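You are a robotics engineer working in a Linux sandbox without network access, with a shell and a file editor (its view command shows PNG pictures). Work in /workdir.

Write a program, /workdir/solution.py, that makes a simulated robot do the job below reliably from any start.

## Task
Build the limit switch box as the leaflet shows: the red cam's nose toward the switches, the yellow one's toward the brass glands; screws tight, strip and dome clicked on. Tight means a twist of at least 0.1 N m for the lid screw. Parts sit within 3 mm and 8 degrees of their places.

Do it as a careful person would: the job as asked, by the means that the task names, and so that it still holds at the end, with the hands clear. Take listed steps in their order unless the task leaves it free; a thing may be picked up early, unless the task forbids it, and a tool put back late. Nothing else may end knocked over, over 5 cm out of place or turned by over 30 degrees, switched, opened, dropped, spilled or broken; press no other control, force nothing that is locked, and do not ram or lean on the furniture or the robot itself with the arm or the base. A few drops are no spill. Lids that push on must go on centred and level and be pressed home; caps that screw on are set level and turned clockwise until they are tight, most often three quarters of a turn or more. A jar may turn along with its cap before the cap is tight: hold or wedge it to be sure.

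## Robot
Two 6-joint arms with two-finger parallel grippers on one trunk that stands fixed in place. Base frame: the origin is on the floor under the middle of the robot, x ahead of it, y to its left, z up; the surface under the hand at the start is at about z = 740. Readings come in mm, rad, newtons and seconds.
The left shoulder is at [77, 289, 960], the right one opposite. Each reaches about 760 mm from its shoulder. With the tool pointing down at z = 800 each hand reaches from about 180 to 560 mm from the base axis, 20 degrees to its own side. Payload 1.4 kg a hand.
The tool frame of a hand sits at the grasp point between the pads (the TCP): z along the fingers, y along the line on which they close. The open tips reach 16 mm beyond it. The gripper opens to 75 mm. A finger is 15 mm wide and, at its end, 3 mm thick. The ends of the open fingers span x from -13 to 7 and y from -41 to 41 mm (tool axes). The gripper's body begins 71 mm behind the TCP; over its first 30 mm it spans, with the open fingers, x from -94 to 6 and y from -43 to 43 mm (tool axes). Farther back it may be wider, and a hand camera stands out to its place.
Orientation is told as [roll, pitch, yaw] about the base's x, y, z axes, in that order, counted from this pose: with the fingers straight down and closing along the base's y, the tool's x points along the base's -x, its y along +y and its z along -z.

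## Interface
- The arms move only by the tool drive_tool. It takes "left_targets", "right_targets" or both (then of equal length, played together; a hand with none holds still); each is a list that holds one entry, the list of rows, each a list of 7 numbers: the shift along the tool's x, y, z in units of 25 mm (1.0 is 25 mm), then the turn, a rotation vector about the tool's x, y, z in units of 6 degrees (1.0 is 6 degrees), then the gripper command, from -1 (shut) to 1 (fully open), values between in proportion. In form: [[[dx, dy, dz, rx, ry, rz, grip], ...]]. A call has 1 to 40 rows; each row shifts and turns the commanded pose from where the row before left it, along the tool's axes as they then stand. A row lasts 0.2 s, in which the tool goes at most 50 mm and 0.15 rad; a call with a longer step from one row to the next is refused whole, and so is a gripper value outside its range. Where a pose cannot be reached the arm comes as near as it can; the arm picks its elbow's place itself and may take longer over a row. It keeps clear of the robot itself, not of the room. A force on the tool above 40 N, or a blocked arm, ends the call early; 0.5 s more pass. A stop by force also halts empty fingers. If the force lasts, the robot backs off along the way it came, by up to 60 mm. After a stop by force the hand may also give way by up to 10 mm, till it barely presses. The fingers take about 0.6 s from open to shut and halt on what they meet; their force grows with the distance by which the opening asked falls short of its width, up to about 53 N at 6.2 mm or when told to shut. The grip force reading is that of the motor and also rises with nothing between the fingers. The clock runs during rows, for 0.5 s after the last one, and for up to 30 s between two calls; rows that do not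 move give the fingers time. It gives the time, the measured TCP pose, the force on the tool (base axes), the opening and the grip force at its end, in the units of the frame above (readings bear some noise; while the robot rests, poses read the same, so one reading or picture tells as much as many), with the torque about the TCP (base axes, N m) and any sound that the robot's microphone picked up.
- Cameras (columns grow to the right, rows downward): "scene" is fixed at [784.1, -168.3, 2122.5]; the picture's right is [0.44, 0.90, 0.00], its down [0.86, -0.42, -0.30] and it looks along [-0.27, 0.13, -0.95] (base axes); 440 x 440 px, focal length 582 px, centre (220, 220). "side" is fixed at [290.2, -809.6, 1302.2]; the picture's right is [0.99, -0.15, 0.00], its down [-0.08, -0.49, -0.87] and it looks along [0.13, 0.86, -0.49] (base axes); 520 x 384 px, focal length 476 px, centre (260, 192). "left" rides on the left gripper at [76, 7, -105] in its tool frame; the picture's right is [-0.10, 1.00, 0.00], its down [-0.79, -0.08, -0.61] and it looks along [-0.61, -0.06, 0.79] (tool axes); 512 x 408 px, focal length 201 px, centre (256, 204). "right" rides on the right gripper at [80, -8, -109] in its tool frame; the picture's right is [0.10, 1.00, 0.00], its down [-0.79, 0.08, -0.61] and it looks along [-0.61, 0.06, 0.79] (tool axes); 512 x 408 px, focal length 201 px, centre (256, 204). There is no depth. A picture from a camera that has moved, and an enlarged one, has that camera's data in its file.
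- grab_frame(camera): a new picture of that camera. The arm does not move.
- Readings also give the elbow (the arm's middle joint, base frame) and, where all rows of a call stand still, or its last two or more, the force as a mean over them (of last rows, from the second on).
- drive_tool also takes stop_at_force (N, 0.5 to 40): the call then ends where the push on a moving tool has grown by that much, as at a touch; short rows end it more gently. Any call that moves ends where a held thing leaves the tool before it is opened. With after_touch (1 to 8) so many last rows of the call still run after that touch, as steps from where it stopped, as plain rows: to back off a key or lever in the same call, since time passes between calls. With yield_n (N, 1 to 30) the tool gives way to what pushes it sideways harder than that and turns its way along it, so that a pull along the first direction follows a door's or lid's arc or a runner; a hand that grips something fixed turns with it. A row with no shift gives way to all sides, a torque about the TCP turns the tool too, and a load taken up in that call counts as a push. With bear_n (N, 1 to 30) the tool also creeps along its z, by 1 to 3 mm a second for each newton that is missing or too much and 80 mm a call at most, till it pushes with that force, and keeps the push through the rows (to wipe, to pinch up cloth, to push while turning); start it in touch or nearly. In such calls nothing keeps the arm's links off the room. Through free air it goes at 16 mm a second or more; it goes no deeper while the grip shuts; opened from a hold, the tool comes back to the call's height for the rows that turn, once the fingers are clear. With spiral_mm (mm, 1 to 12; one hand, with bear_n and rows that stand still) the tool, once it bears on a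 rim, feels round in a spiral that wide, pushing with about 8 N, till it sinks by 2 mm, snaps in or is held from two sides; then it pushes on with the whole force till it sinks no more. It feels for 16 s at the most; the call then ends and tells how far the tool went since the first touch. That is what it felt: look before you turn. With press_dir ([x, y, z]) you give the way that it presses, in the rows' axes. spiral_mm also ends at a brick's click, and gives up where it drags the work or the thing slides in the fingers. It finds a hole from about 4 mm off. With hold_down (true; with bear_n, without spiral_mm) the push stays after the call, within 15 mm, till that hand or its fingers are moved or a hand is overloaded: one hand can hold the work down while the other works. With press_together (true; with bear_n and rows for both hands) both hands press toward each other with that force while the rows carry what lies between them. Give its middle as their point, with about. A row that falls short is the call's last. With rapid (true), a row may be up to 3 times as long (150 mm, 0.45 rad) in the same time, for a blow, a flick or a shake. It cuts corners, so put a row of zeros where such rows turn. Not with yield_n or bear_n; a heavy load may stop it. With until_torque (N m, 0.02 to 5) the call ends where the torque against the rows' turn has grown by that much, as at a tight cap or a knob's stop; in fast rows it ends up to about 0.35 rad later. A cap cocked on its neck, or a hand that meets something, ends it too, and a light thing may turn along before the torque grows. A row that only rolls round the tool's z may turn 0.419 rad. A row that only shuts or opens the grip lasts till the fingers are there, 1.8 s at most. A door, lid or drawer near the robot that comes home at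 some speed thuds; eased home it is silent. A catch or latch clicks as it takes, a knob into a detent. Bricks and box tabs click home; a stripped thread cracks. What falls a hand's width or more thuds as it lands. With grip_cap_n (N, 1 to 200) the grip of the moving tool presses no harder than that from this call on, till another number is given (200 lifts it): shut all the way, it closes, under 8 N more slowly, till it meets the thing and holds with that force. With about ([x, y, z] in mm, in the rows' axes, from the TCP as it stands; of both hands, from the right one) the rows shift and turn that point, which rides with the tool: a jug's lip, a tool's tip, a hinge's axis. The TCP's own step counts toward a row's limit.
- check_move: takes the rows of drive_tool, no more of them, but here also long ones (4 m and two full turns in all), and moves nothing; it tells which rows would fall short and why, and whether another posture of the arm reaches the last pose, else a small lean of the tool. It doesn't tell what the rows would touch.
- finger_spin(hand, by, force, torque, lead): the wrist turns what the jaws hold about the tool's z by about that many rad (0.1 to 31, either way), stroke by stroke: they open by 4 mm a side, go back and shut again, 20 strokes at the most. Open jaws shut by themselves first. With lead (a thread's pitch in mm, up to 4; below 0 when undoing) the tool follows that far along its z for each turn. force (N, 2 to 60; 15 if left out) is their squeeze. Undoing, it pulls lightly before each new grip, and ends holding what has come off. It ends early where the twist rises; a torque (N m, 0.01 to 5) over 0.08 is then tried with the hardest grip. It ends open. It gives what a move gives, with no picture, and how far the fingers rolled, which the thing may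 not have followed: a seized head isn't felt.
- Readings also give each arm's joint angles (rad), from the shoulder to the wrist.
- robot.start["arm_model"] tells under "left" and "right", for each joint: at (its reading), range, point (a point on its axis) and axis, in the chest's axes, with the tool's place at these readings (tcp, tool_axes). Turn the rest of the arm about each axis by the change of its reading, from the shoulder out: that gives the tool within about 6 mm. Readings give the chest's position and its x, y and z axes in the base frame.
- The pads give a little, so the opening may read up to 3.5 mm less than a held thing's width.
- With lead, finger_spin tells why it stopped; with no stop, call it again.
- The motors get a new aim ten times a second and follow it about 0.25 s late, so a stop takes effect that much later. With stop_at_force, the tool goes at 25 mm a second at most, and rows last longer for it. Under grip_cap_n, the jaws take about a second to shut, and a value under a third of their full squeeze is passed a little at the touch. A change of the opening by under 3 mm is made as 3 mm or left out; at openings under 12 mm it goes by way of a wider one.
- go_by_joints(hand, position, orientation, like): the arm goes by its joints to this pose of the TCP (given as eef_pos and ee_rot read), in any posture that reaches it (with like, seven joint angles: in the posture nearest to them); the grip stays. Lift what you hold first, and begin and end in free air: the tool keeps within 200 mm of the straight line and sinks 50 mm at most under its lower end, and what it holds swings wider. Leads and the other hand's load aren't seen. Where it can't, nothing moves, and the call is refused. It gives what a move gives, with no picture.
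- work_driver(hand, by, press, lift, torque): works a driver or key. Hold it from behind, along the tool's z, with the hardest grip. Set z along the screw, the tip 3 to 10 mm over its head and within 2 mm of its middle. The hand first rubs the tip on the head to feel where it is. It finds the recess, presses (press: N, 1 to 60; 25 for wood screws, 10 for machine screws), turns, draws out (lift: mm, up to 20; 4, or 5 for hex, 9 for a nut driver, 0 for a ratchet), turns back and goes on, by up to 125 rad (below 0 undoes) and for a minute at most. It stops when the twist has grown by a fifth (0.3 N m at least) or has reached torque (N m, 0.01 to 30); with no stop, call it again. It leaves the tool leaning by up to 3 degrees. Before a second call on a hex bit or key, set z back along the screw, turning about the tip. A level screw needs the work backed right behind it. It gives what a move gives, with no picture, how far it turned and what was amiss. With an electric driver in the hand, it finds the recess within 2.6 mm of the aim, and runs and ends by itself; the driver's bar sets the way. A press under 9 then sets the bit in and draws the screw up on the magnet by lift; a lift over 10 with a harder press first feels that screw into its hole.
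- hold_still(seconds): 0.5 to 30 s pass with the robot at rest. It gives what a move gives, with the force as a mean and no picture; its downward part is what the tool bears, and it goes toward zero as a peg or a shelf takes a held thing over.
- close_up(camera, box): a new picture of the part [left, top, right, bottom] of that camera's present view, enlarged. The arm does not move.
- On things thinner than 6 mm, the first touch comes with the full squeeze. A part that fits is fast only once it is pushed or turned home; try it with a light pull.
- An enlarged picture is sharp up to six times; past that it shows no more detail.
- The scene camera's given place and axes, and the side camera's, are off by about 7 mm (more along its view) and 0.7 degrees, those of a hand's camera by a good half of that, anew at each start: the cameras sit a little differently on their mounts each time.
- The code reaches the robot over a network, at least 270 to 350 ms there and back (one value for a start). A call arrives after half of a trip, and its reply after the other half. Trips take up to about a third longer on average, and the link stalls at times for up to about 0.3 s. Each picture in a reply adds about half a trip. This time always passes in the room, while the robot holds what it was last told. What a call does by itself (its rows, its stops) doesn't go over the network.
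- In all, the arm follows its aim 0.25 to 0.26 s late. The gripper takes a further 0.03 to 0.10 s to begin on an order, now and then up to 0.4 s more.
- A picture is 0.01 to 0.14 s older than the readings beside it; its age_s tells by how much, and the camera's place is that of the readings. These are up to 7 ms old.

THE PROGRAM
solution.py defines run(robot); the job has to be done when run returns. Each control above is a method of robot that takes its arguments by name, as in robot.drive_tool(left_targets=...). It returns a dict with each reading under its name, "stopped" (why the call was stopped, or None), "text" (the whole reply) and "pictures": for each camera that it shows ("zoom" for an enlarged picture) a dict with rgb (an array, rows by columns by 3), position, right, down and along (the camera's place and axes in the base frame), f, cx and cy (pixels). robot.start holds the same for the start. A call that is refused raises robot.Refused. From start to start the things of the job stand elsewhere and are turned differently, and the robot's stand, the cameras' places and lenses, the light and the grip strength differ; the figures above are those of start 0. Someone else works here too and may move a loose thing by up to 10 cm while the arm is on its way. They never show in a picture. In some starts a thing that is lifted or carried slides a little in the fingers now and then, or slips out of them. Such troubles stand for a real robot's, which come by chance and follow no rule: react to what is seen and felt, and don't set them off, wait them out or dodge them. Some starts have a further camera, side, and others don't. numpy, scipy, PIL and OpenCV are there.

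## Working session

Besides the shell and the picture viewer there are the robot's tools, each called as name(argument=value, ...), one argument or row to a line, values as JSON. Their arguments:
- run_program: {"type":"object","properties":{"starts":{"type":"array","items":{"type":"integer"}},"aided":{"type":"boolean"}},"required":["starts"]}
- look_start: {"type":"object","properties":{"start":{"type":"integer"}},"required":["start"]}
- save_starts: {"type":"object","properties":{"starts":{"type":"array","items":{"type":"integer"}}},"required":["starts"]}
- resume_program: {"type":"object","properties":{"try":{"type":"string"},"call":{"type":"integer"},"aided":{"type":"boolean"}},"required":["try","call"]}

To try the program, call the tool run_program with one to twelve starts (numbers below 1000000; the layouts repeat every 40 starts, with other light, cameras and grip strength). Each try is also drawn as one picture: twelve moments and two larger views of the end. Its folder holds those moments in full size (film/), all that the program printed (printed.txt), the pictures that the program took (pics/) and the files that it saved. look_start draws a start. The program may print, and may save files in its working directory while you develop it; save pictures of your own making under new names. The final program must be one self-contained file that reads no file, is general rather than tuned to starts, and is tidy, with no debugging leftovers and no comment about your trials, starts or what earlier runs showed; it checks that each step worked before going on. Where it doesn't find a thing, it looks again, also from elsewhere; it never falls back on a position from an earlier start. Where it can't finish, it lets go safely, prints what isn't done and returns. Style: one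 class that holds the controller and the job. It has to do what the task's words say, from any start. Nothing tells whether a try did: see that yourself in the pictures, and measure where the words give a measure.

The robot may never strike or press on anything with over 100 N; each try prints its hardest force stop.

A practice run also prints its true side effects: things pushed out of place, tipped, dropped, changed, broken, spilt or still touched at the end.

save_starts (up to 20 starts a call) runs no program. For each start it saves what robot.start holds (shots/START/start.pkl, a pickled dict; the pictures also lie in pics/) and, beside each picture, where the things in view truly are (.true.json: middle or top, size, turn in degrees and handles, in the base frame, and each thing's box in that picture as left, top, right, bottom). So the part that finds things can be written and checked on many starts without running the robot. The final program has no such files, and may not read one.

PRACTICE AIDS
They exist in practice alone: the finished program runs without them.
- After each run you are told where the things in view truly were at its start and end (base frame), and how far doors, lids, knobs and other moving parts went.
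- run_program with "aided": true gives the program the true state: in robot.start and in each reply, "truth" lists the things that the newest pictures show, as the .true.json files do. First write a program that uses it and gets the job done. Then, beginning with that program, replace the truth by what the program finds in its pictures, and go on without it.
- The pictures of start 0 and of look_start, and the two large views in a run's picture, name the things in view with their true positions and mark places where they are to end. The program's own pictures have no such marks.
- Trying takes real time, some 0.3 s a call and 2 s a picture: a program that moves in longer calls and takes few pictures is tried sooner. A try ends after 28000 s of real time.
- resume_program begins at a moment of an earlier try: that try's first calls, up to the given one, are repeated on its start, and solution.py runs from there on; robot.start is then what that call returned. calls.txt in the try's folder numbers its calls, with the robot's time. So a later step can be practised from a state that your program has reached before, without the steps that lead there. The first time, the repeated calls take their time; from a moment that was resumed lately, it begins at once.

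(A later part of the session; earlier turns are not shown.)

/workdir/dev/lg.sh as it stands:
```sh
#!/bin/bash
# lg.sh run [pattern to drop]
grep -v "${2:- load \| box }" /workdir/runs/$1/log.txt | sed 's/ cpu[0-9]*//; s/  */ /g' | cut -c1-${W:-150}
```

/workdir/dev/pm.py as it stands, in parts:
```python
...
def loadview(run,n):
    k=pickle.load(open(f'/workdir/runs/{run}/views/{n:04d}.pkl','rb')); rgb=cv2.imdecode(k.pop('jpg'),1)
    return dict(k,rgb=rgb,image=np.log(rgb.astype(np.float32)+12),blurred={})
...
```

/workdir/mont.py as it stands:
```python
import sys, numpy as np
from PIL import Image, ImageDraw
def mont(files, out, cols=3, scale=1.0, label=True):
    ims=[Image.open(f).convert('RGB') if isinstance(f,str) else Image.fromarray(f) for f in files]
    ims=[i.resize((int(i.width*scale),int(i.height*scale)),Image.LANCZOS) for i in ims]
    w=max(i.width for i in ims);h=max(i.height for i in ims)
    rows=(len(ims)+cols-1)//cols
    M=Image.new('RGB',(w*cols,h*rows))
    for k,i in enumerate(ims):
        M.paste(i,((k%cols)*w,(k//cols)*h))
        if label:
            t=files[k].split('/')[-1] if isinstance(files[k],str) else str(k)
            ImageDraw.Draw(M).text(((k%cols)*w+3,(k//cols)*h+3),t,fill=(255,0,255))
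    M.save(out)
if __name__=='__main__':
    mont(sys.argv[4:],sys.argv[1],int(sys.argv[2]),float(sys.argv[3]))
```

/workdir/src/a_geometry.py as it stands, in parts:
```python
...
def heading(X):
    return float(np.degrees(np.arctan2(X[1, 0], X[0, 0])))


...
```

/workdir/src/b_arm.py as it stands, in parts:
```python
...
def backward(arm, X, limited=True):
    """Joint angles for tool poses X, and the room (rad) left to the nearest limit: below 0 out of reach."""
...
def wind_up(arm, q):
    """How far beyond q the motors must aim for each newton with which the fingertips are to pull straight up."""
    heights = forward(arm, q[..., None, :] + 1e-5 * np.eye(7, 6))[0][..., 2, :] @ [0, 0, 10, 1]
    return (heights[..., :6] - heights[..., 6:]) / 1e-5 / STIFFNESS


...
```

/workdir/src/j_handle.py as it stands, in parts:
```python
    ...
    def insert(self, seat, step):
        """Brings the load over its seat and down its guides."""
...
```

```bash
cd /workdir; cat src/d_models.py | sed -n '130,210p'; cat dev/t_v.py dev/ed.py
```

```text
def kind(colour, bodies, spacing, blocks, rests=(UPRIGHT,), twins=spins(1), grips=(), squeeze=30, weight=0.0,
         likes=(), telling=None, least=0.7):
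    """What is known of a kind of thing.

    rests are the ways it may lie, the usual one first; twins are the poses in which it is the same as
    it is; squeeze is the force to hold it with. likes are the turns after which it looks much the same,
    unless seen along the telling axis; least is the quality that a fit must have to be believed.
    """
    return dict(colour=colour, bodies=bodies, spacing=spacing, blocks=np.array(blocks, float), rests=rests,
                twins=np.array(twins), grips=list(grips), squeeze=squeeze, weight=weight,
                likes=[UPRIGHT, *likes], telling=telling, least=least)


def flips(height, twins):
    return twins + [twin @ pose(rot_x(180), height * UP) for twin in twins]


ALL_ROUND = range(0, 180, 15)
PLATES = ('rib plate', 'tube plate')
STOOD, IN_STAND = 'driver in its stand', pose(at=6 * UP)
RIBS, TUBES = (-40, 15, 70), (35, 75)
KINDS = {
    'base': kind('grey', base_bodies(), 1.5, [
        block(70, 44, 0, 36, corner=5), block(4, 4, 36, 113), block(10.4, 28.3, 36, 43.3, 35), block(32, 4, 31, 46, 0, -46),
        *[part for s in BOTH for part in (block(3.5, 40, 36, 52.6, s * 58.5), block(58, 3.5, 36, 52.6, 0, s * 40.5),
                                          block(13, 11, 36, 47, s * 74.5, corner=5), post(1.5, 36, 70, -35, s * 9.5))]],
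        grips=grip((0, 0, 98), 8, [0, 90]), squeeze=200, weight=5.0, least=0.6),
    'leaflet': kind('white', [prism(rect(153, 209, 153), -3, 0, colour='white', at=pose(rot_y(-59), 1.5 * UP))], 5,
                    [block(104 - 0.3 * z, 214, 0, z + 20, 96 + 0.3 * z) for z in range(0, 260, 20)]),
    'driver': kind('orange', driver_bodies(), 0.8, [block(21, 21, 112, 220, corner=6), block(31, 14.5, 86, 112, corner=14),
                                                    post(3.3, 0, 86)], twins=spins(2), squeeze=200, weight=4.2, least=0.65),
    'stand': kind('plate', stand_bodies(), 1.5, [block(35, 53, 0, 70)], twins=spins(2), least=0.6),
    STOOD: kind('orange', [placed(body, IN_STAND) for body in driver_bodies()] + stand_bodies(), 2.5,
                [block(37, 55, 0, 72), block(31, 26, 0, 232, corner=12)], twins=spins(2), least=0.6),
    'rib plate': kind('plate', plate_bodies(82.5, 107) + [prism(rect(13, 5, -50, y), 8, 14, weight=3.0) for y in RIBS], 2.5,
                      [block(82.5, 107, 0, 8, corner=5), *[block(13, 5, 8, 14, -50, y) for y in RIBS]]),
    'tube plate': kind('plate', plate_bodies(110, 106) + [body for y in TUBES for body in (
        turned((6.5, 8), (6.5, 25), x=-70, y=y, n=16, weight=4.0), mark(ring(3.3, -70, y, 12), 25, weight=6.0))], 2.5,
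                       [block(110, 106, 0, 8, corner=5), *[post(7, 8, 26, -70, y) for y in TUBES]]),
    'lid': kind('black', lid_bodies(), 1.5,
                [block(62.2, 44.2, 0, 43, corner=12.6), block(87.6, 11, 0, 5.2, corner=5), post(27.5, 43, 53), post(21.8, 53, 57)],
                grips=grip((0, 0, 48.5), 55, ALL_ROUND), squeeze=200, likes=[rot_z(180)], telling=(0, 1, 0)),
    'drum': kind('yellow', drum_bodies(), 0.8, [post(19, 0, 24)], [UPRIGHT, rot_x(180), rot_x(90), rot_y(90)], spins(2),
                 grip((0, 0, 13), 38, ALL_ROUND)),
    'dome': kind('glass', dome_bodies(), 0.8, [post(24.5, 0, 30)], [UPRIGHT, rot_x(90)], spins(24),
                 grip((0, 0, 15), 49), squeeze=20, likes=[rot_z(k) @ rot_x(18) for k in (0, 120, 240)], least=0.65),
    **{f'{colour} cam': kind(colour, cam_bodies(colour), 0.6, [post(11.5, 0, 16), block(9, 6, 0, 16, 8.2, corner=4)],
                             [UPRIGHT, rot_x(90) @ rot_z(-24)], grips=cam_grips(), likes=[rot_x(180)])
       for colour in ('red', 'yellow')},
    'strip': kind('green', strip_bodies(), 0.6, [block(7, 24, 0, 16)], [UPRIGHT, rot_y(90), rot_x(180)], spins(2),
                  grip((0, 0, 10.5), 14, [0]) + grip((0, 0, 10.5), 48) + grip((0, 0, 8), 48),
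                  likes=[rot_y(turn) for turn in (90, 180, 270)]),
    'switch': kind('blue', switch_bodies(), 0.5, [block(8, 14, 0, 10, 2), block(14, 11.5, 2.5, 7.5, 3.3)],
                   [UPRIGHT, rot_x(180), rot_x(90), rot_x(-90)],
                   grips=grip((1, 0, 5), 28) + grip((1, 0, 7.5), 28, cost=0.5) + grip((5, 0, 5.5), 28, cost=0.5)
                   + grip((-2, 0, 5.5), 28, cost=0.5) + grip((2, 0, 5), 10, [0], 90, 1)),
    'spacer': kind('white', spacer_bodies(), 0.5, [block(6, 14, 0, 6)], [UPRIGHT, rot_y(90), rot_x(90)], flips(6, spins(2)),
                   [way for z in (3.7, 2.3) for way in grip((0, 0, z), 28) + grip((0, 0, z), 12, [0], cost=1)]),
    'screw': kind('grey', screw_bodies(), 0.35, [post(2.9, 0, 15), post(5.5, 15, 19)], [rot_y(78), rot_x(180)], spins(24),
                  grip((0, 0, 16.5), 11) + grip((0, 0, 8), 5.8, cost=1), least=0.65),
}


@functools.cache
def model_of(name):
    model = shape(KINDS[name]['bodies'], KINDS[name]['spacing'])
    middle = (model['point'].min(0) + model['point'].max(0)) / 2
    radius, spacing = np.linalg.norm(model['point'] - middle, axis=1).max(), KINDS[name]['spacing']
    return dict(model, middle=middle, radius=radius, spacing=spacing, fine=max(0.2, 0.25 * spacing))


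@functools.cache
def fingers_at(opening):
    return shape(finger_bodies(opening), 0.7)


@functools.lru_cache(2)
def box_model(parts):
    """The base with these parts on it, each told by its kind and the 16 numbers of its seat."""
    bodies = [placed(body, np.reshape(seat, (4, 4))) for name, *seat in parts for body in KINDS[name]['bodies']]
    return shape(KINDS['base']['bodies'] + bodies, 1.2)
from pm import *
import sys
run=sys.argv[1]; ims=[]
for n in sys.argv[2:]:
    v=loadview(run,abs(int(n))); s=1.0 if len(sys.argv)>6 else 1.25
    if int(n)>0:
        names=[k for k,t in v['things'].items() if np.linalg.norm(t['X'][:3,3]-v['point'])<v['radius']+30 and 'plate' not in k and not ('seat' in v['things'].get('lid',{}) and k in list(STEPS)[:6])]
        ims.append(draw([model_of(v['things'][k]['kind']) for k in names],[v['things'][k]['X'] for k in names],v,s))
    else: ims.append(cv2.resize(v['rgb'],None,fx=s,fy=s,interpolation=cv2.INTER_CUBIC))
mont(ims,'/tmp/v.png',3 if len(ims)>4 else 2,1)
import os
os.chdir('/workdir')
def sub(f,a,b,n=1):
    s=open(f).read(); assert s.count(a)>=1,(f,a); open(f,'w').write(s.replace(a,b) if n==0 else s.replace(a,b,n))
def cut(f,a,b,new):
    """replace from a up to (not including) b"""
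    s=open(f).read(); i=s.index(a); j=s.index(b,i+1) if b else len(s); open(f,'w').write(s[:i]+new+s[j:])
```

```bash
cd /workdir/dev; export OMP_NUM_THREADS=1 OPENBLAS_NUM_THREADS=1; cat pm0.py; sed -n 1,40p pm.py; cat fake.py; cat > /tmp/t1.py <<'E'
import sys; sys.path.insert(0,'/workdir/dev')
from pm import *
for n in (179,181,192,220,279):
    v=loadview('031_start0',n); st=v['state']; arm=st['arms']['left']
    q=backward(arm,v['read'])[0]
    print(n,q, q+12*wind_up(arm,q), v['read'][:3,3], st['aim']['left'][:3,3])
print(arm['limits'].T)
E
python3 /tmp/t1.py; grep -c "joints allow" ../runs/031_start0/*.txt
```

```text
import sys,pickle,glob,time; sys.path[:0]=['/workdir/dev','/workdir']
for f in sorted(glob.glob('/workdir/src/[a-e]_*.py')): exec(compile(open(f).read(),f,'exec'))
from mont import mont
np.set_printoptions(precision=2,suppress=True,linewidth=190)
# parametric model fitting (offline)
from pm0 import *
import pickle
from mont import mont
def camof(p): return pose(np.array([p['right'],p['down'],p['along']]).T,p['position'])
def ortho(X):
    u,s,v=np.linalg.svd(X[:3,:3]); return pose(u@v,X[:3,3])
def draw(model,X,v,s=2,crop=None):
    im=cv2.resize(v['rgb'],None,fx=s,fy=s,interpolation=cv2.INTER_CUBIC)
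    for m,x in (zip(model,X) if isinstance(model,list) else [(model,X)]):
        i=visible_edges(m,x,v,100000)[0]
        for u in project(v,apply(x,m['point'][i])):
            cv2.circle(im,(int(((u[0]+.5)*s-.5)*16),int(((u[1]+.5)*s-.5)*16)),12,(255,0,255) ,-1,cv2.LINE_AA,4)
    return im
def refine(build,P,free,spacing,items,widths=(1.5,1,.7,.5,.35,.25,.2,.15),prior=1.0,verbose=True):
    """items: list of [X, [views]] ; each with its own free pose"""
    P=dict(P); P0=dict(P); n=len(free)
    for w in widths:
        M=shape(build(P),spacing); D=[]
        for k in free:
            Q=dict(P); Q[k]+=0.01; D.append((shape(build(Q),spacing,M['layout'])['point']-M['point'])/0.01)
        D=np.array(D)
        for rep in range(2):
            A=np.eye(n)*prior; b=prior*np.array([P0[k]-P[k] for k in free]); back=[]
            M=shape(build(P),spacing,M['layout'])
            for it in items:
                X=it[0]; H=np.zeros((6+n,6+n)); g=np.zeros(6+n)
                for v in it[1]:
                    m=match_edges(M,X,v,2.5*w,3000)
                    if not m: continue
                    pts=apply(X,M['point'][m['index']]); e,t,sl,q=edge_errors(m,pts,w)
                    J=np.c_[sl,cross(pts-X[:3,3],sl),np.einsum('kij,ij->ik',D[:,m['index']],sl@X[:3,:3])]
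                    H+=(J.T*t)@J; g+=(J.T*t)@e
                if len(it)>2: H[:6,:6]+=it[2][1]; g[:6]+=it[2][1]@gap(X,it[2][0])
                Hi=np.linalg.inv(H[:6,:6]+np.diag([1,1,1,300,300,300])*.02/w**2)
                A+=H[6:,6:]-H[6:,:6]@Hi@H[:6,6:]; b+=g[6:]-H[6:,:6]@Hi@g[:6]; back.append((Hi,H[:6,6:],g[:6]))
            d=np.linalg.solve(A,b)
            for k,x in zip(free,d): P[k]+=x
            for it,(Hi,B,g) in zip(items,back): it[0]=nudged(it[0],Hi@(g-B@d))
    if verbose: print({k:round(float(v),2) for k,v in P.items()})
# offline stand-in for the robot: moves only
from pm0 import *
for f in sorted(glob.glob('/workdir/src/[f-y]_*.py'))[:1]: pass
exec(compile(''.join(open(f).read() for f in sorted(glob.glob('/workdir/src/[f-y]_*.py'))),'cls','exec'))
from scipy.spatial.transform import Rotation as Rot
class Fake:
    Refused=ValueError
    def __init__(s,k):
        s.start=pickle.load(open(f'/workdir/shots/{k}/start.pkl','rb')); s.now=dict(s.start); s.rows=0; s.calls=0
    def drive_tool(s,**k):
        s.now=dict(s.now); s.calls+=1
        for h in HANDS:
            if h+'_targets' in k:
                X=pose(Rot.from_euler('xyz',s.now[h+'_ee_rot']).as_matrix()@DOWN,s.now[h+'_eef_pos'])
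                for r in k[h+'_targets'][0]:
                    assert np.linalg.norm(r[:3])<=2 and np.linalg.norm(r[3:6])*6<=8.59 or (np.linalg.norm(r[:5])<1e-6 and abs(r[5])<4),r
                    X=X@pose(rot(np.radians(r[3:6])*6),np.array(r[:3])*25); s.rows+=1
                s.now[h+'_eef_pos']=X[:3,3]; s.now[h+'_ee_rot']=Rot.from_matrix(X[:3,:3]@DOWN).as_euler('xyz'); s.now[h+'_grip_width']=(r[6]+1)*37.5
        return s.now
Assembler.note=lambda s,*a: None
179 [-0.49  0.75  1.11  1.11 -0.15 -0.5 ] [-0.49  0.69  1.07  1.1  -0.16 -0.5 ] [459.39  81.56 894.39] [464.37  78.18 918.18]
181 [-0.62  0.67  1.24  1.14  0.21  1.07] [-0.62  0.61  1.2   1.14  0.2   1.07] [413.41  44.58 896.4 ] [416.19  42.48 918.16]
192 [-0.5   0.71  1.09  1.12 -0.13 -0.5 ] [-0.5   0.64  1.05  1.11 -0.13 -0.5 ] [462.49  80.64 918.22] [464.6   78.64 918.48]
220 [-0.62  0.67  1.23  1.15  0.22  1.07] [-0.62  0.6   1.19  1.15  0.22  1.07] [415.49  46.07 900.68] [417.27  42.94 922.24]
279 [-0.62  0.66  1.25  1.14  0.23  1.07] [-0.62  0.59  1.21  1.14  0.23  1.07] [413.93  46.37 900.13] [417.85  43.18 921.2 ]
[[-3.02 -1.54  0.03 -1.54 -1.54 -2.06]
 [ 2.58  2.06  3.05  1.54  1.54  2.06]]
../runs/031_start0/calls.txt:0
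../runs/031_start0/log.txt:0
../runs/031_start0/printed.txt:0
```

```bash
cd /workdir; W=130 dev/lg.sh 031_start5 ' load \| box \|None stops' | awk '/STATE lower_switch/{f=1} f' | head -42;  W=130 dev/lg.sh 031_start5 ' box \|None stops' | awk '/STATE yellow_cam/{f=1} f' | head -75
```

```text
[233 524s] STATE lower_switch
[233 524s] PLAN spacer left 4.02 False 28 30.0
[237 539s] watch spacer 0.76 0.37 [ 0.78 -0.69 -0.17]
[240 547s] watch spacer 0.8 0.16 [ 0.46 -1.32 -0.76]
[242 551s] watch spacer 0.96 0.14 [ 0.77 -0.88 -0.72]
 [244] drive_tool {'grip_cap_n': 30} None 
[244 556s] grip spacer 27.3 28 25.6 [-1.71 -0.68 -0.22]
[246 560s] sag [-1.2 0.16 -6.09 -0.02 0.61 -0.05] [-1.1, 0.0, -0.7]
[250 568s] OFFSET [-2.57 -0.54 53.13 -0.56 -0.32 0.19] [-2.3, 4.7, -0.7]
[253 573s] OFFSET [-1.31 -3.54 29.07 -0.21 -0.36 0.15] [2.1, -2.4, -0.3]
[258 583s] OFFSET [ 2.16 -1.22 23.51 -0.2 0.41 0.03] [-0.2, 1.3, -0.2]
[261 588s] OFFSET [ 2.97 -0.96 26.16 -0.39 -0.24 0.26] [0.5, -1.3, 0.1]
[265 595s] OFFSET [ 0.08 -0.14 23.41 0.1 -0.25 -0.16] [-0.1, -0.1, -0.2]
[268 600s] OFFSET [ 0.44 -2.04 20.04 -0.27 0.02 -0.16] [-1.6, 1.9, -1.2]
[271 605s] OFFSET [ 0.32 -1.23 24.35 -0.21 0.09 -0.14] [-0.7, 0.1, 0.6]
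[274 609s] OFFSET [ 0.25 0.09 24.4 -0.19 0.11 0.46] [-0.1, 2.2, -0.4]
[277 615s] OFFSET [ 0.08 -2.55 20.11 -0.59 0.09 -0.05] [0.6, -3.0, 4.6]
[280 620s] OFFSET [-0.58 0.55 24.2 0.11 0.33 0.03] [-3.5, 6.2, 0.1]
[283 625s] OFFSET [ 0.1 -3.22 20.04 -0.28 0.04 0.23] [1.7, -2.9, 2.9]
[286 629s] OFFSET [ 0.11 -0.72 22.8 0.12 0.15 0.25] [-0.9, 1.3, -0.3]
[289 635s] OFFSET [ 0.07 -3.32 20.01 -0.35 -0.23 0.11] [-0.8, 1.4, 0.6]
[293 642s] OFFSET [-0.42 -0.55 23.7 -0.07 -0.08 -0.01] [0.7, -0.1, 0.3]
[296 648s] OFFSET [ 0.83 -2.89 20.06 -0.43 0.35 -0.23] [1.1, -2.3, 2.2]
[296 648s] MISHAP the spacer did not find its guides
[306 670s] lower 5 6.24 [0.0, -0.2, -0.7]
[307 672s] lower 2 3.58 [-1.5, 0.6, 0.9]
[308 674s] lower -1 3.43 [0.1, 0.0, 1.0]
[317 684s] CONFIRM spacer 0.44 [-0.65 -0.46 -2.51 -1.06 -0.8 -0.45]
[321 695s] inspect spacer 0.86 [412.95 170.06 757.66] 161.56 0.88
[321 695s] PLAN spacer left 1.92 False 28 0.0
[324 700s] watch spacer 0.81 0.59 [-1.53 -0.72 0.88]
[326 704s] watch spacer 0.93 0.38 [ 0.68 -0.27 -2.09]
[328 709s] watch spacer 1.03 0.11 [ 0.2 -0.58 -0.82]
 [330] drive_tool {'grip_cap_n': 30} None 
[330 714s] grip spacer 27.3 28 26.3 [ 0.61 -1.12 -0.51]
[332 718s] sag [-0.19 0.86 -3.79 0.29 0.26 -0.11] [0.2, -0.1, -0.8]
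[337 726s] OFFSET [-5.33 6.19 50.07 0.06 1.16 0.06] [2.6, -4.3, 0.8]
[340 732s] OFFSET [-1.75 0.79 27.04 0.18 -0.44 -0.22] [-0.5, 0.3, 0.5]
[343 737s] OFFSET [-1. -0.56 24.28 -0.32 -0.08 -0.41] [0.5, -0.8, 0.6]
[346 741s] OFFSET [ 0.04 -0.4 23.58 -0.43 -0.02 0.03] [0.9, -0.8, 0.0]
[349 746s] OFFSET [ 0.95 0.22 12.95 -0.29 0.52 0.18] [0.7, -1.0, -0.6]
[352 751s] OFFSET [ 1.9 -0.22 2.15 0.34 -0.3 -0.01] [-3.9, 5.5, 0.5]
[507 1044s] STATE yellow_cam
[507 1044s] PLAN strip right 1.2 False 48 0.0
[511 1059s] watch strip 0.95 0.48 [-1.06 1.77 -2.47]
[513 1063s] watch strip 1.01 0.05 [0.02 0.05 0.15]
[515 1067s] watch strip 1.09 0.14 [-0.03 0.21 -0.09]
 [517] drive_tool {'grip_cap_n': 30} None 
[517 1073s] grip strip 47.1 48 25.8 [-0.09 -0.38 0.07]
[519 1076s] sag [-1.34 -0.28 -1.51 0.02 0.44 0.11] [0.0, -0.3, -0.4]
[520 1076s] load strip 1.09 1.09 [ 0.02 0.01 0.97 0.1 -0.24 0.16]
[522 1083s] load strip 1.12 1.12 [ 0.28 -0.03 0.73 0.23 0.16 0.25]
[523 1083s] OFFSET [-0.61 -0.49 46.17 -0.33 0.13 -0.53] [0.4, 0.8, 0.9]
[525 1088s] load strip 1.18 1.18 [ 0.12 0.04 0.82 0.05 -0.24 0.12]
[526 1088s] OFFSET [-0.33 -0.05 21.32 -0.13 -0.08 0.12] [0.6, -0.6, 0.1]
[528 1093s] load strip 1.15 1.15 [ 0.17 -0.04 0.78 0.33 -0.17 0.31]
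[529 1093s] OFFSET [-0.08 0.56 8.6 -0.11 0.03 0.04] [-0.8, -0.4, 0.8]
[531 1098s] load strip 1.15 1.15 [ 0.19 -0.03 0.82 0.26 0.01 0.27]
[532 1098s] OFFSET [ 2.29 0.42 3.84 -0.02 -0.24 0.17] [1.2, 0.3, 1.8]
[534 1103s] load strip 1.14 1.14 [ 0.22 -0.05 0.78 0.37 0.01 0.35]
[535 1103s] OFFSET [ 0.48 -0.16 6.95 -0.14 0.32 0.08] [-0.7, -0.9, -0.9]
[537 1108s] load strip 1.14 1.14 [ 0.17 -0.02 0.8 0.27 -0. 0.26]
[538 1108s] OFFSET [ 3.06 -0.01 3.81 0.18 -0.98 -0.11] [-0.1, 0.3, 0.4]
[540 1113s] load strip 1.15 1.16 [ 0.15 -0.05 0.78 0.36 -0.12 0.3 ]
[541 1113s] OFFSET [-0.47 0.6 7.62 -0. -0.17 -0.06] [-0.2, 0.2, -0.6]
[543 1118s] load strip 1.16 1.16 [ 0.13 -0.03 0.73 0.35 -0.01 0.23]
[544 1118s] OFFSET [ 2.1 -0.22 3.77 -0.03 -0.37 -0.04] [-2.7, -1.7, 1.6]
[546 1122s] load strip 1.15 1.15 [ 0.08 -0.04 0.77 0.34 -0.11 0.21]
[547 1122s] OFFSET [ 0.32 -0.36 8.13 -0.09 0.14 0. ] [-0.7, 0.2, -0.7]
[549 1128s] load strip 1.17 1.17 [ 0.1 -0.05 0.71 0.4 -0.12 0.23]
[550 1128s] OFFSET [ 2.21 0.08 3.78 -0.08 -0.47 -0.03] [-0.3, -0.2, 2.4]
[552 1133s] load strip 1.17 1.17 [ 0.04 -0.06 0.73 0.41 -0.27 0.22]
[553 1133s] OFFSET [ 1.03 -0.03 7.96 -0.15 -0.11 0. ] [0.5, 0.1, 0.7]
[555 1137s] load strip 1.15 1.16 [ 0.03 -0.03 0.73 0.33 -0.28 0.19]
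[556 1137s] OFFSET [ 0.35 0.84 8.69 0.26 -0.04 -0. ] [0.1, -0.6, 0.2]
[558 1142s] load strip 1.16 1.16 [ 0.06 -0.06 0.7 0.4 -0.26 0.24]
[559 1142s] OFFSET [-0.47 0.37 7.88 0.14 0.11 0.01] [0.4, 0.3, 0.8]
[561 1147s] load strip 1.15 1.15 [ 0.05 -0.07 0.58 0.51 -0.25 0.22]
[562 1147s] OFFSET [ 2.37 -0.16 3.83 -0.12 -0.77 -0.07] [-3.7, -2.6, 1.6]
[562 1147s] MISHAP the strip did not find its guides
[573 1184s] load strip 1.1 1.1 [-0.54 0. 1.91 0.18 -3.31 0.1 ]
[575 1191s] lower 5 5.55 [-0.8, -0.3, 0.0]
[576 1193s] lower 2 3.04 [-0.4, 0.9, 0.4]
[577 1195s] lower -1 2.86 [0.2, -0.2, 0.9]
[586 1205s] CONFIRM strip 0.43 [-1.97 -0.98 -1.21 4.15 0.36 1.45]
[590 1216s] inspect strip 1.0 [291.71 18.28 752.64] 0.13 0.46
[590 1216s] PLAN strip right 0.65 False 48 0.0
[593 1223s] watch strip 1.03 0.38 [-1.56 1.43 -1.06]
[595 1227s] watch strip 1.06 0.03 [-0.14 0.19 0.22]
[597 1231s] watch strip 1.12 0.06 [-0.05 -0.12 -0.32]
 [599] drive_tool {'grip_cap_n': 30} None 
[599 1237s] grip strip 47.1 48 26.0 [0.76 1.42 0.99]
[601 1241s] sag [-1.43 -2.01 -5.1 -0.44 0.53 0.02] [1.6, 1.2, -1.1]
[602 1241s] load strip 1.12 1.12 [-1.49 0.12 -1.69 -0.25 -0.2 0.35]
[604 1245s] load strip 0.54 1.12 [ 1.51 0.41 0.55 -0.62 7.37 0.06]
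[604 1245s] SLID [-1.28 0.1 -1.81 -0.14 0.26 0.42]
[605 1245s] OFFSET [-1.61 -0.54 45.61 -0.07 0.45 -0.13] [0.6, 0.1, 0.4]
[607 1250s] load strip 1.17 1.17 [-0.13 -0. 0.02 0.02 -0.4 -0. ]
[608 1250s] OFFSET [-0.83 -0.99 20.71 -0.09 -0.04 -0.1 ] [0.9, 0.3, -0.2]
[610 1254s] load strip 1.16 1.15 [-0.13 0.01 -0.02 -0.01 -0.47 -0.03]
[611 1254s] OFFSET [ 1.19 -0.86 9. -0.04 -0.25 0.15] [0.6, 1.0, -0.7]
[613 1259s] load strip 1.17 1.17 [-0.1 -0.02 -0.04 0.1 -0.41 0.05]
[614 1259s] OFFSET [-0.89 -0.55 7.97 -0.22 0.31 -0.03] [0.8, 0.6, 0.4]
[616 1263s] load strip 1.16 1.16 [-0.09 -0.05 -0.09 0.17 -0.45 0.1 ]
[617 1263s] OFFSET [ 0.17 -0.32 8.66 -0.25 0.17 -0.05] [-4.2, -2.2, -0.5]
[619 1269s] load strip 1.16 1.16 [-0.06 -0.04 -0.08 0.13 -0.16 0.04]
[620 1269s] OFFSET [0.34 0.15 0.84 0.17 0.23 0.04] [3.9, 1.9, 1.9]
[621 1273s] press 8 False [0.6, 1.4, 7.2]
[623 1275s] load strip 1.14 1.14 [-0.06 -0.03 -0.09 0.16 -0.19 0. ]
[624 1275s] OFFSET [-0.24 0.34 0.84 0.43 -0.34 0.12] [1.2, -0.2, 2.9]
[625 1279s] press 14 False [-0.1, 1.4, 11.8]
[627 1282s] load strip 1.13 1.13 [-0.11 -0. -0.03 0.05 -0.16 -0.09]
[628 1282s] OFFSET [-0.33 0.27 1.16 0.72 -0.47 0.12] [-1.0, -0.6, 0.1]
[629 1287s] press 20 False [1.2, 1.2, 19.4]
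[631 1290s] load strip 1.17 1.17 [-0.13 -0.05 0.17 0.12 0.09 -0.17]
[632 1290s] OFFSET [-0.15 0.33 1.01 0.3 -0.64 0.05] [0.2, -0.2, 0.7]
[633 1296s] press 26 False [0.7, 1.1, 22.2]
```

```bash
cd /workdir; grep -n "heard" runs/031_start*/log.txt | cut -c1-150; for s in 17 22; do W=130 dev/lg.sh 031_start$s ' box \|None stops\| load ' | awk '/STATE yellow_cam/{f=1} f{print} /STATE strip/{exit}' | tail -14; done;  W=130 dev/lg.sh 031_start5 ' box \|None stops' | awk '/^\[633/{f=1} f' | head -50
```

```text
runs/031_start17/log.txt:295:   [482] drive_tool {} None heard: snap
runs/031_start17/log.txt:526:   [732] drive_tool {} None heard: click | stops so far: 1, the hardest at 40 N
runs/031_start22/log.txt:268:   [439] drive_tool {} None heard: snap
 [462] drive_tool {'grip_cap_n': 30} None 
[462 959s] grip strip 47.2 48 30.5 [-1.01 0.31 -0.26]
[464 962s] sag [-0.52 -0.32 -2.98 -0.14 0.37 0.1 ] [-0.7, -0.5, -0.3]
[468 966s] OFFSET [-0.96 -1.47 44.29 -1.23 1.17 -0.26] [0.5, 0.1, -1.1]
[471 970s] OFFSET [ 0.16 -0.63 24.3 -0.45 -0.25 -0.05] [-0.1, -0.7, 0.1]
[474 975s] OFFSET [-0.26 0.49 7.1 0.25 -0.17 -0.02] [-1.8, -1.2, -0.2]
[477 980s] OFFSET [ 0.23 0.33 1.1 0.2 -0.03 0.13] [-0.9, -0.3, 1.7]
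[478 984s] press 8 False [1.6, 1.0, 9.6]
[481 986s] OFFSET [-0.34 0.35 1.14 0.2 0.88 0.36] [0.2, -0.1, 1.2]
 [482] drive_tool {} None heard: snap
[482 990s] press 14 True [-1.1, 0.6, 11.2]
[485 993s] OFFSET [ 0.15 0.02 -0.08 -0.06 -0.08 0.53] [-0.6, 0.2, -1.6]
[490 999s] CONFIRM strip 1.13 [ 0.05 -0.06 0.56 -0.02 -0.54 0.36]
[490 999s] STATE strip
[416 852s] OFFSET [ 0.62 -1.56 23.53 0.78 0.06 -0.24] [-0.7, -0.4, -0.4]
[419 856s] OFFSET [ 0.82 0.26 6.59 -0.03 -0.24 0.25] [0.4, 1.0, -0.8]
[422 861s] OFFSET [-2.09 -0.66 4.36 -0.56 0.77 0.07] [0.6, -0.1, 0.9]
[425 865s] OFFSET [-1.19 -0.42 8.39 -0.29 0.44 -0.17] [0.2, -0.5, -0.9]
[428 870s] OFFSET [ 0.19 -0.37 8.85 0.04 0.07 -0.2 ] [1.0, 0.1, -0.4]
[431 875s] OFFSET [ 0.5 -0.12 1.49 0.39 -0.84 0.07] [0.3, 0.3, 0.6]
[434 878s] OFFSET [ 0.44 -0.26 1.39 -0.34 -0.2 0.31] [-0.5, -0.4, 2.5]
[435 881s] press 8 False [0.2, 1.2, 6.7]
[438 883s] OFFSET [ 0.45 0.07 1.39 -0.55 0.08 0.65] [0.6, 0.0, 0.6]
 [439] drive_tool {} None heard: snap
[439 887s] press 14 True [0.0, 1.5, 11.9]
[442 890s] OFFSET [ 0.22 0.01 0.13 0.22 -0.27 0.72] [-1.5, -0.7, 1.3]
[447 896s] CONFIRM strip 1.15 [-0.1 -0.17 0.82 0.06 -1.01 0.5 ]
[447 896s] STATE strip
[633 1296s] press 26 False [0.7, 1.1, 22.2]
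[635 1300s] load strip 1.16 1.16 [-0.3 -0.02 0.24 0.09 -0.32 -0.15]
[636 1300s] OFFSET [ 0.06 0.27 0.11 0.26 -1. -0. ] [-0.5, 0.1, 1.0]
[637 1306s] press 32 False [1.4, 1.7, 28.5]
[639 1311s] load strip 1.17 1.17 [-0.33 -0.06 0.25 0.19 -0.45 -0.08]
[640 1311s] OFFSET [ 0.13 0.3 0.11 0.16 -1.13 0.03] [-0.7, -0.4, 2.2]
[640 1311s] MISHAP the strip did not click home
[649 1334s] load strip 1.16 1.16 [-0.23 -0.02 0.31 -0.01 0.02 -0.17]
[652 1345s] MISHAP the right hand did not get where it should
[664 1363s] load strip 1.17 1.16 [-0.24 -0.02 0.24 0.03 0.27 -0.2 ]
[668 1377s] lower 5 9.25 [-4.4, -3.5, 23.0]
 [670] drive_tool {} stopped in row 1 (right hand): the force on the tool passed its limit at 44 N (the readings are from after th
[677 1385s] CONFIRM strip 0.53 [-2.65 -0.29 -1.14 -1.03 1.6 -0.12]
[681 1396s] inspect strip 1.07 [ 378.62 -340.41 754.08] -165.61 89.87
[681 1396s] PLAN strip right 9.17 True 48 38.0
[684 1412s] watch strip 1.08 1.09 [ 0.18 3.91 -0.1 ]
[686 1416s] watch strip 0.05 0.13 [0.55 0.43 0.91]
[686 1416s] MISHAP the strip is not where it was
[697 1430s] CONFIRM strip 0.49 [ 1.28 -0.99 -0.18 -1.33 -3.88 -2.62]
[701 1441s] inspect strip 0.09 [ 392.22 -314.11 744.42] -82.15 37.88
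[703 1446s] candidates strip [(0.86, array([ 402., -395.]))]
[707 1453s] inspect strip 1.03 [ 397.96 -396.45 754.66] -176.01 89.91
[707 1453s] PLAN strip right 49.5 True 48 0.0
[710 1474s] watch strip 1.01 0.85 [ 1.53 2.07 -0.86]
[712 1479s] watch strip 1.04 0.26 [-0.27 -0.74 -0.62]
[714 1483s] watch strip 1.11 0.23 [-0.26 0.99 -0.14]
[716 1488s] grip strip 47.1 48 26.0 [-0.28 -0.3 -1.15]
[718 1492s] sag [-1.66 0.16 -2.37 0.04 0.41 0.1 ] [0.4, 0.8, 0.0]
[719 1492s] load strip 0.43 1.08 [ 0.52 0.05 -0.09 0.04 1.94 0.05]
[719 1492s] SLID [ 0.18 -0.03 4.24 0.35 -0.18 0.29]
[721 1500s] load strip 1.08 1.07 [ 0.13 0.08 -0.16 -0.35 0.14 -0.22]
[723 1507s] lower 5 5.57 [-0.9, 0.0, -0.3]
[724 1508s] lower 2 2.22 [-0.8, 0.3, -0.3]
[725 1510s] lower -1 -0.5 [0.7, 0.1, -0.2]
[726 1512s] lower -4 -2.32 [0.8, 0.1, 1.6]
[727 1513s] lower -7 -2.72 [-0.3, -0.2, 4.0]
[735 1527s] inspect strip 1.05 [ 380.19 -341.5 754.72] -153.45 90.28
[735 1527s] PLAN strip right 9.02 True 48 38.0
[738 1545s] watch strip 1.18 0.23 [0.3 1.09 0.47]
[740 1550s] watch strip 1.18 0.22 [-0.22 -0.52 -0.26]
[742 1554s] watch strip 1.18 0.29 [0.12 0.57 0.17]
[744 1559s] grip strip 47.4 48 26.1 [-0.96 -0.39 -0.9 ]
[746 1563s] sag [-0.47 -0.22 -1.67 0.1 -0.17 -0.06] [1.3, 0.7, -0.8]
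[747 1563s] load strip 1.11 1.13 [-0.87 -0.11 2.59 0.61 -0.92 0.32]
[749 1567s] load strip 1.13 1.15 [-0.96 -0.02 2.66 0.1 -1.34 -0.01]
[752 1578s] MISHAP the right hand did not get where it should
[764 1606s] load strip 1.11 1.13 [-0.88 -0.09 2.47 0.62 -0.74 0.36]
[767 1618s] MISHAP the right hand did not get where it should
[777 1633s] load strip 1.12 1.14 [-1.13 -0. 2.56 0.15 -2.34 0.04]
[780 1645s] MISHAP the right hand did not get where it should
```

```bash
cd /workdir; grep -n "flat\|\[65[0-9]\]\|\[66[0-9]\]\|\[75[0-9]\]\|\[76[0-9]\]" runs/031_start5/log.txt | grep -v "None stops so" | cut -c1-330; cd dev; python3 t_v.py 031_start5 649 664 749 764; python3 - <<'E'
from pm import *
for n in (649,664,749,764):
    v=loadview('031_start5',n); st=v['state']; arm=st['arms']['right']
    q=backward(arm,v['read'])[0]
    print(n,q, v['read'][:3,3], st['aim']['right'][:3,3], v['tool'][:3,3])
for k,t in v['things'].items(): print(k,t['X'][:3,3],round(heading(t['X'])))
E
```

```text
23:[51 107s cpu7] flat leaflet 0.54 [ 648.55 -117.56  735.14] -12.11
37:[120 246s cpu13] flat rib plate 0.98 [451.51 151.33 736.99] -5.75
38:[120 246s cpu14] flat tube plate 0.73 [ 447.73 -359.64  738.9 ] -6.44
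649 [-0.19  0.37  1.96  0.73 -0.03 -1.14] [ 394.88 -329.18  838.49] [ 397.31 -330.79  842.03] [ 377.11 -321.94  837.95]
664 [-0.2   0.36  2.05  0.66 -0.06 -1.57] [ 397.84 -333.54  823.34] [ 397.93 -331.27  843.15] [ 379.98 -325.72  821.62]
749 [-0.31  0.34  2.02  0.77  0.6   1.66] [ 390.93 -345.58  840.08] [ 391.33 -345.27  839.32] [ 376.84 -336.78  840.1 ]
764 [ 0.33  0.62  1.9   0.82 -0.57  1.08] [ 391.17 -316.55  825.89] [ 395.11 -318.73  844.37] [ 376.74 -319.06  823.96]
base [ 389.73 -101.84  742.47] 25
leaflet [ 648.55 -117.56  735.14] -12
stand [598.58 129.31 734.8 ] 173
driver [598.67 129.33 740.8 ] 173
rib plate [451.51 151.33 736.99] -6
tube plate [ 447.73 -359.64  738.9 ] -6
lid [ 489.01 -406.01  744.77] -107
dome [ 295.81 -439.21  740.11] 19
drum [354.75  -7.21 741.95] -109
first screw [ 298.32 -288.93  744.9 ] 151
second screw [ 339.85 -496.13  740.79] 10
lower switch [ 358.22 -116.49  782.69] 25
spacer [ 358.3  -116.52  792.69] -155
upper switch [ 358.35 -116.54  798.69] 25
red cam [ 390.05 -101.95  782.47] -155
yellow cam [ 390.18 -101.99  798.47] -65
strip [ 376.45 -331.88  810.6 ] -104
```

View /tmp/v.png

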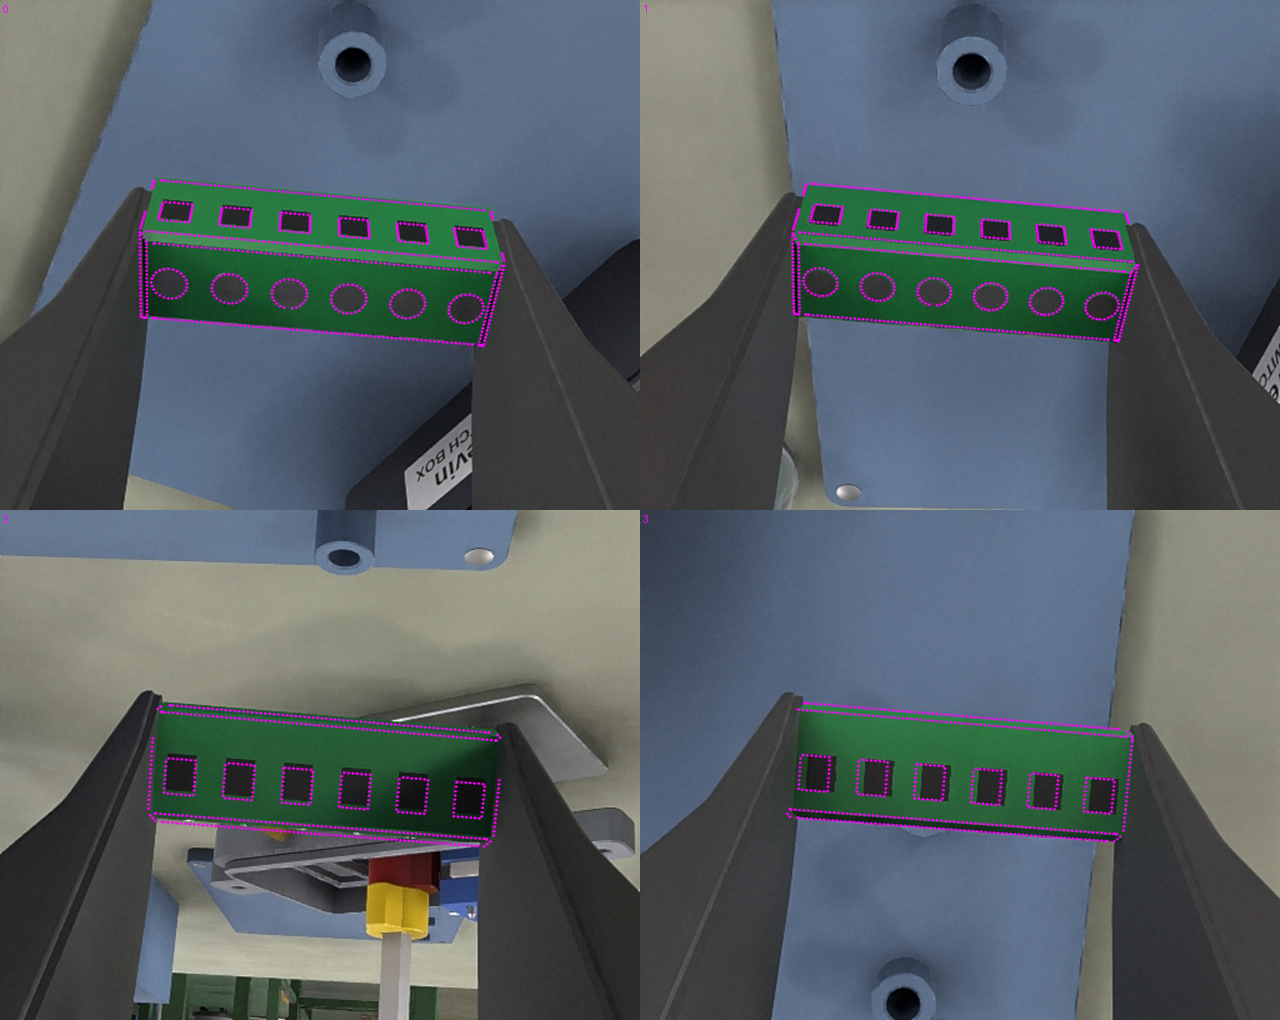

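View /workdir/runs/031_start5/film.png

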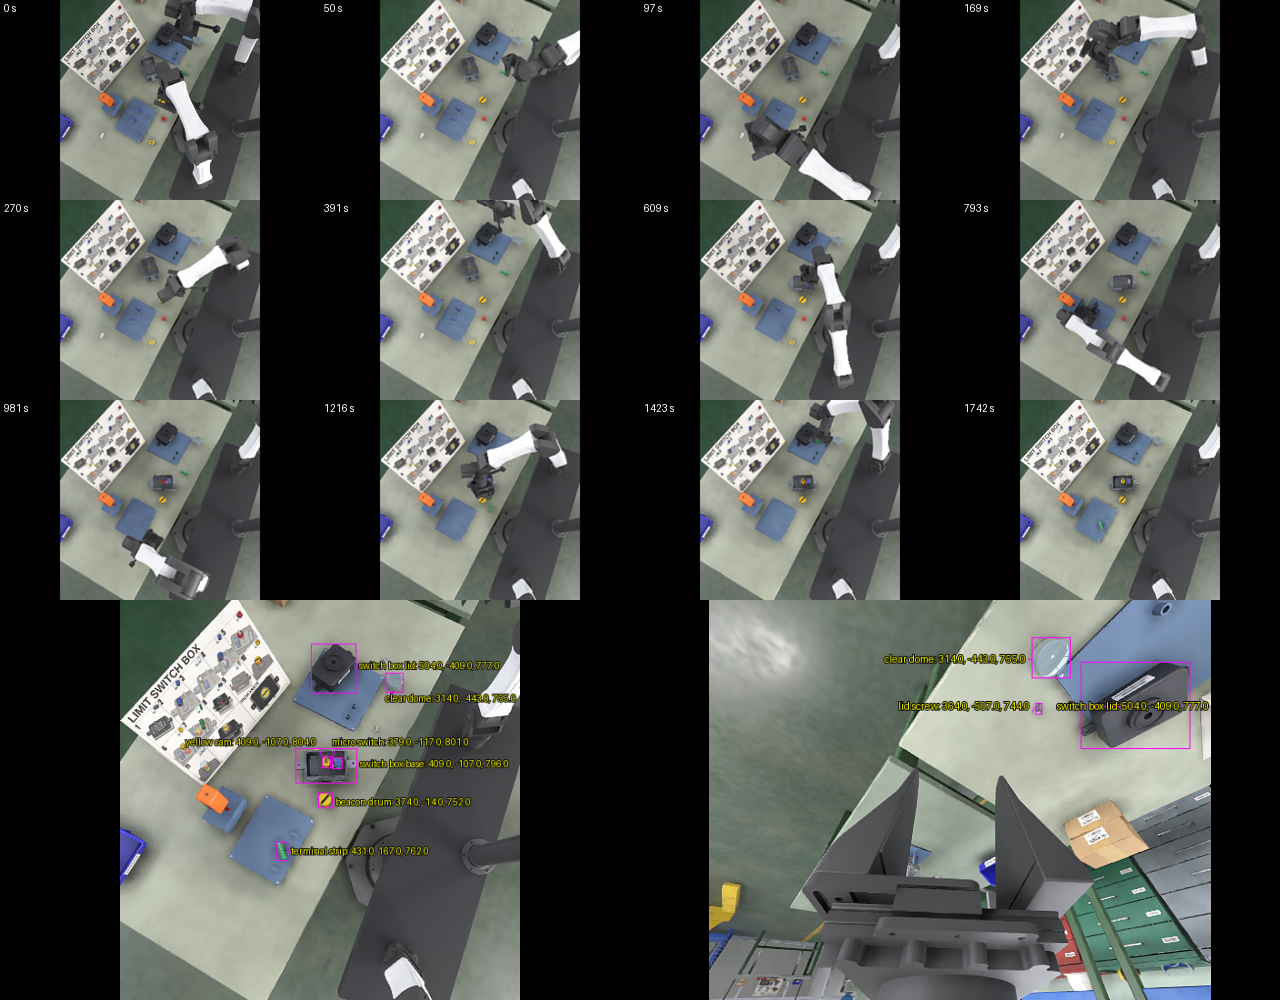

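```bash
cd /workdir; grep -c "out of reach" runs/031_start*/log.txt; cd dev; python3 t_v.py 031_start17 642 645 646 659 -671 671; cd ..; W=150 dev/lg.sh 031_start22 ' box \|None stops' | awk '/STATE spacer/{f=1} f{print} /STATE upper/{exit}';  W=150 dev/lg.sh 031_start22 ' box \|None stops' | awk '/STATE lid/{f=1} f{print} /STATE second/{exit}' | grep -v "lower\|sag"
```

```text
runs/031_start0/log.txt:0
runs/031_start17/log.txt:28
runs/031_start22/log.txt:3
runs/031_start5/log.txt:0
[268 584s] STATE spacer
[268 584s] PLAN upper switch left 1.38 False 28 0.0
[271 591s] watch upper switch 1.25 0.51 [ 2.49 -0.28 1.05]
[273 596s] watch upper switch 0.08 0.07 [-0.24 0.32 -0.35]
[273 596s] MISHAP the upper switch is not where it was
[284 608s] CONFIRM upper switch 0.69 [-1.31 0.81 -0.42 1.39 -4.19 0.09]
[284 608s] STATE upper_switch
[486 961s] STATE lid
[486 961s] PLAN first screw right 9.15 True 11.0 3.0
[489 969s] watch first screw 0.88 1.9 [ 1.2 -0.29 -3.71]
[492 977s] watch first screw 0.94 1.02 [-0.43 -0.89 0.92]
[494 980s] watch first screw 0.97 0.36 [-0.59 0.23 0.21]
 [496] drive_tool {'grip_cap_n': 30} None 
[496 986s] grip first screw 9.6 11.0 31.0 [-0.97 0.43 -0.71]
[499 990s] load first screw 1.06 1.07 [ 0.29 -0.14 0.82 0.04 0.38 0.16]
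[501 994s] load first screw 1.05 1.04 [ 0.6 -0.17 0.25 0.05 -0.33 0.13]
[516 1023s] inspect first screw 0.93 [ 367.17 -310.09 751.39] 149.73 78.65
[516 1023s] PLAN first screw right 9.08 True 11.0 3.0
[519 1032s] watch first screw 0.92 0.81 [-1.39 0.12 -1.27]
[521 1036s] watch first screw 0.95 0.59 [-0.1 -0.05 0.47]
[523 1040s] watch first screw 0.96 0.34 [0.51 0.66 0.34]
 [525] drive_tool {'grip_cap_n': 30} None 
[525 1046s] grip first screw 9.6 11.0 31.8 [-0.65 -0.03 -1.03]
[528 1049s] load first screw 1.04 1.05 [-0.44 -0.87 0.19 0.57 -0.54 1.95]
[530 1051s] load first screw 1.05 1.05 [-0.26 -0.87 0.04 0.58 -0.37 2.03]
[544 1077s] inspect first screw 0.92 [ 365.55 -310.94 750.99] 112.29 78.64
[544 1077s] PLAN first screw right 8.98 True 11.0 3.0
[547 1086s] watch first screw 0.9 0.9 [ 0.21 0.1 -0.59]
[549 1090s] watch first screw 0.95 0.29 [-0.01 0.31 0.25]
[551 1094s] watch first screw 0.98 0.35 [0.48 0.19 0.17]
 [553] drive_tool {'grip_cap_n': 30} None 
[553 1099s] grip first screw 9.6 11.0 32.5 [ 0.97 -0.3 0.4 ]
[556 1103s] load first screw 1.04 1.05 [ 0.01 -0.22 -0.73 0.08 -0.51 0.26]
[558 1105s] load first screw 1.02 1.04 [-0.7 -0.09 0.19 0.04 -0.35 0.21]
[572 1130s] inspect first screw 0.89 [ 366.53 -310.69 750.56] 108.08 78.16
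[572 1130s] PLAN first screw left 5.22 False 11.0 30.0
[577 1149s] watch first screw 0.99 1.17 [-3.02 -0.29 8.43]
[580 1156s] watch first screw 0.73 1.36 [ 0.37 -0.52 0.39]
[584 1166s] watch first screw 0.25 0.25 [-1.3 -0.12 1.46]
[584 1166s] MISHAP the first screw is not where it was
[598 1192s] CONFIRM first screw 0.62 [-0.26 -0.31 0.28 -1.12 0.35 -0.25]
[598 1192s] STATE first_screw
[598 1192s] PLAN second screw right 35.42 True 11.0 27.0
[601 1201s] watch second screw 0.83 1.04 [ 0.03 -1.24 -0.5 ]
[603 1206s] watch second screw 0.88 0.23 [-0.67 -0.22 0.29]
[605 1209s] watch second screw 0.92 0.82 [-0.31 0.45 0.4 ]
 [607] drive_tool {'grip_cap_n': 30} None 
[607 1215s] grip second screw 9.6 11.0 33.2 [ 0.5 0.09 -0.58]
[610 1219s] load second screw 1.06 1.07 [0.38 0.57 0.32 0.54 0.22 1.8 ]
[612 1224s] load second screw 1.1 1.1 [ 0.3 0.58 0.52 0.54 -0.04 1.9 ]
[626 1249s] inspect second screw 1.01 [ 366.16 -310.43 751.54] -79.85 79.31
[626 1249s] PLAN second screw right 34.95 True 11.0 3.0
[629 1258s] watch second screw 1.01 0.45 [-2.87 -0.7 -2.42]
[631 1262s] watch second screw 1.01 1.06 [ 0.13 -0.34 0.67]
[633 1266s] watch second screw 0.78 3.08 [-2.91 -1.59 -0.39]
 [635] drive_tool {'grip_cap_n': 30} None 
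[635 1276s] grip second screw 14.2 11.0 29.5 [-1.32 0.05 -1.8 ]
[635 1276s] MISHAP the fingers missed the second screw
[649 1292s] CONFIRM second screw 0.56 [-0.18 -0.85 0.81 1.56 0.42 -0.22]
[649 1292s] STATE second_screw
```

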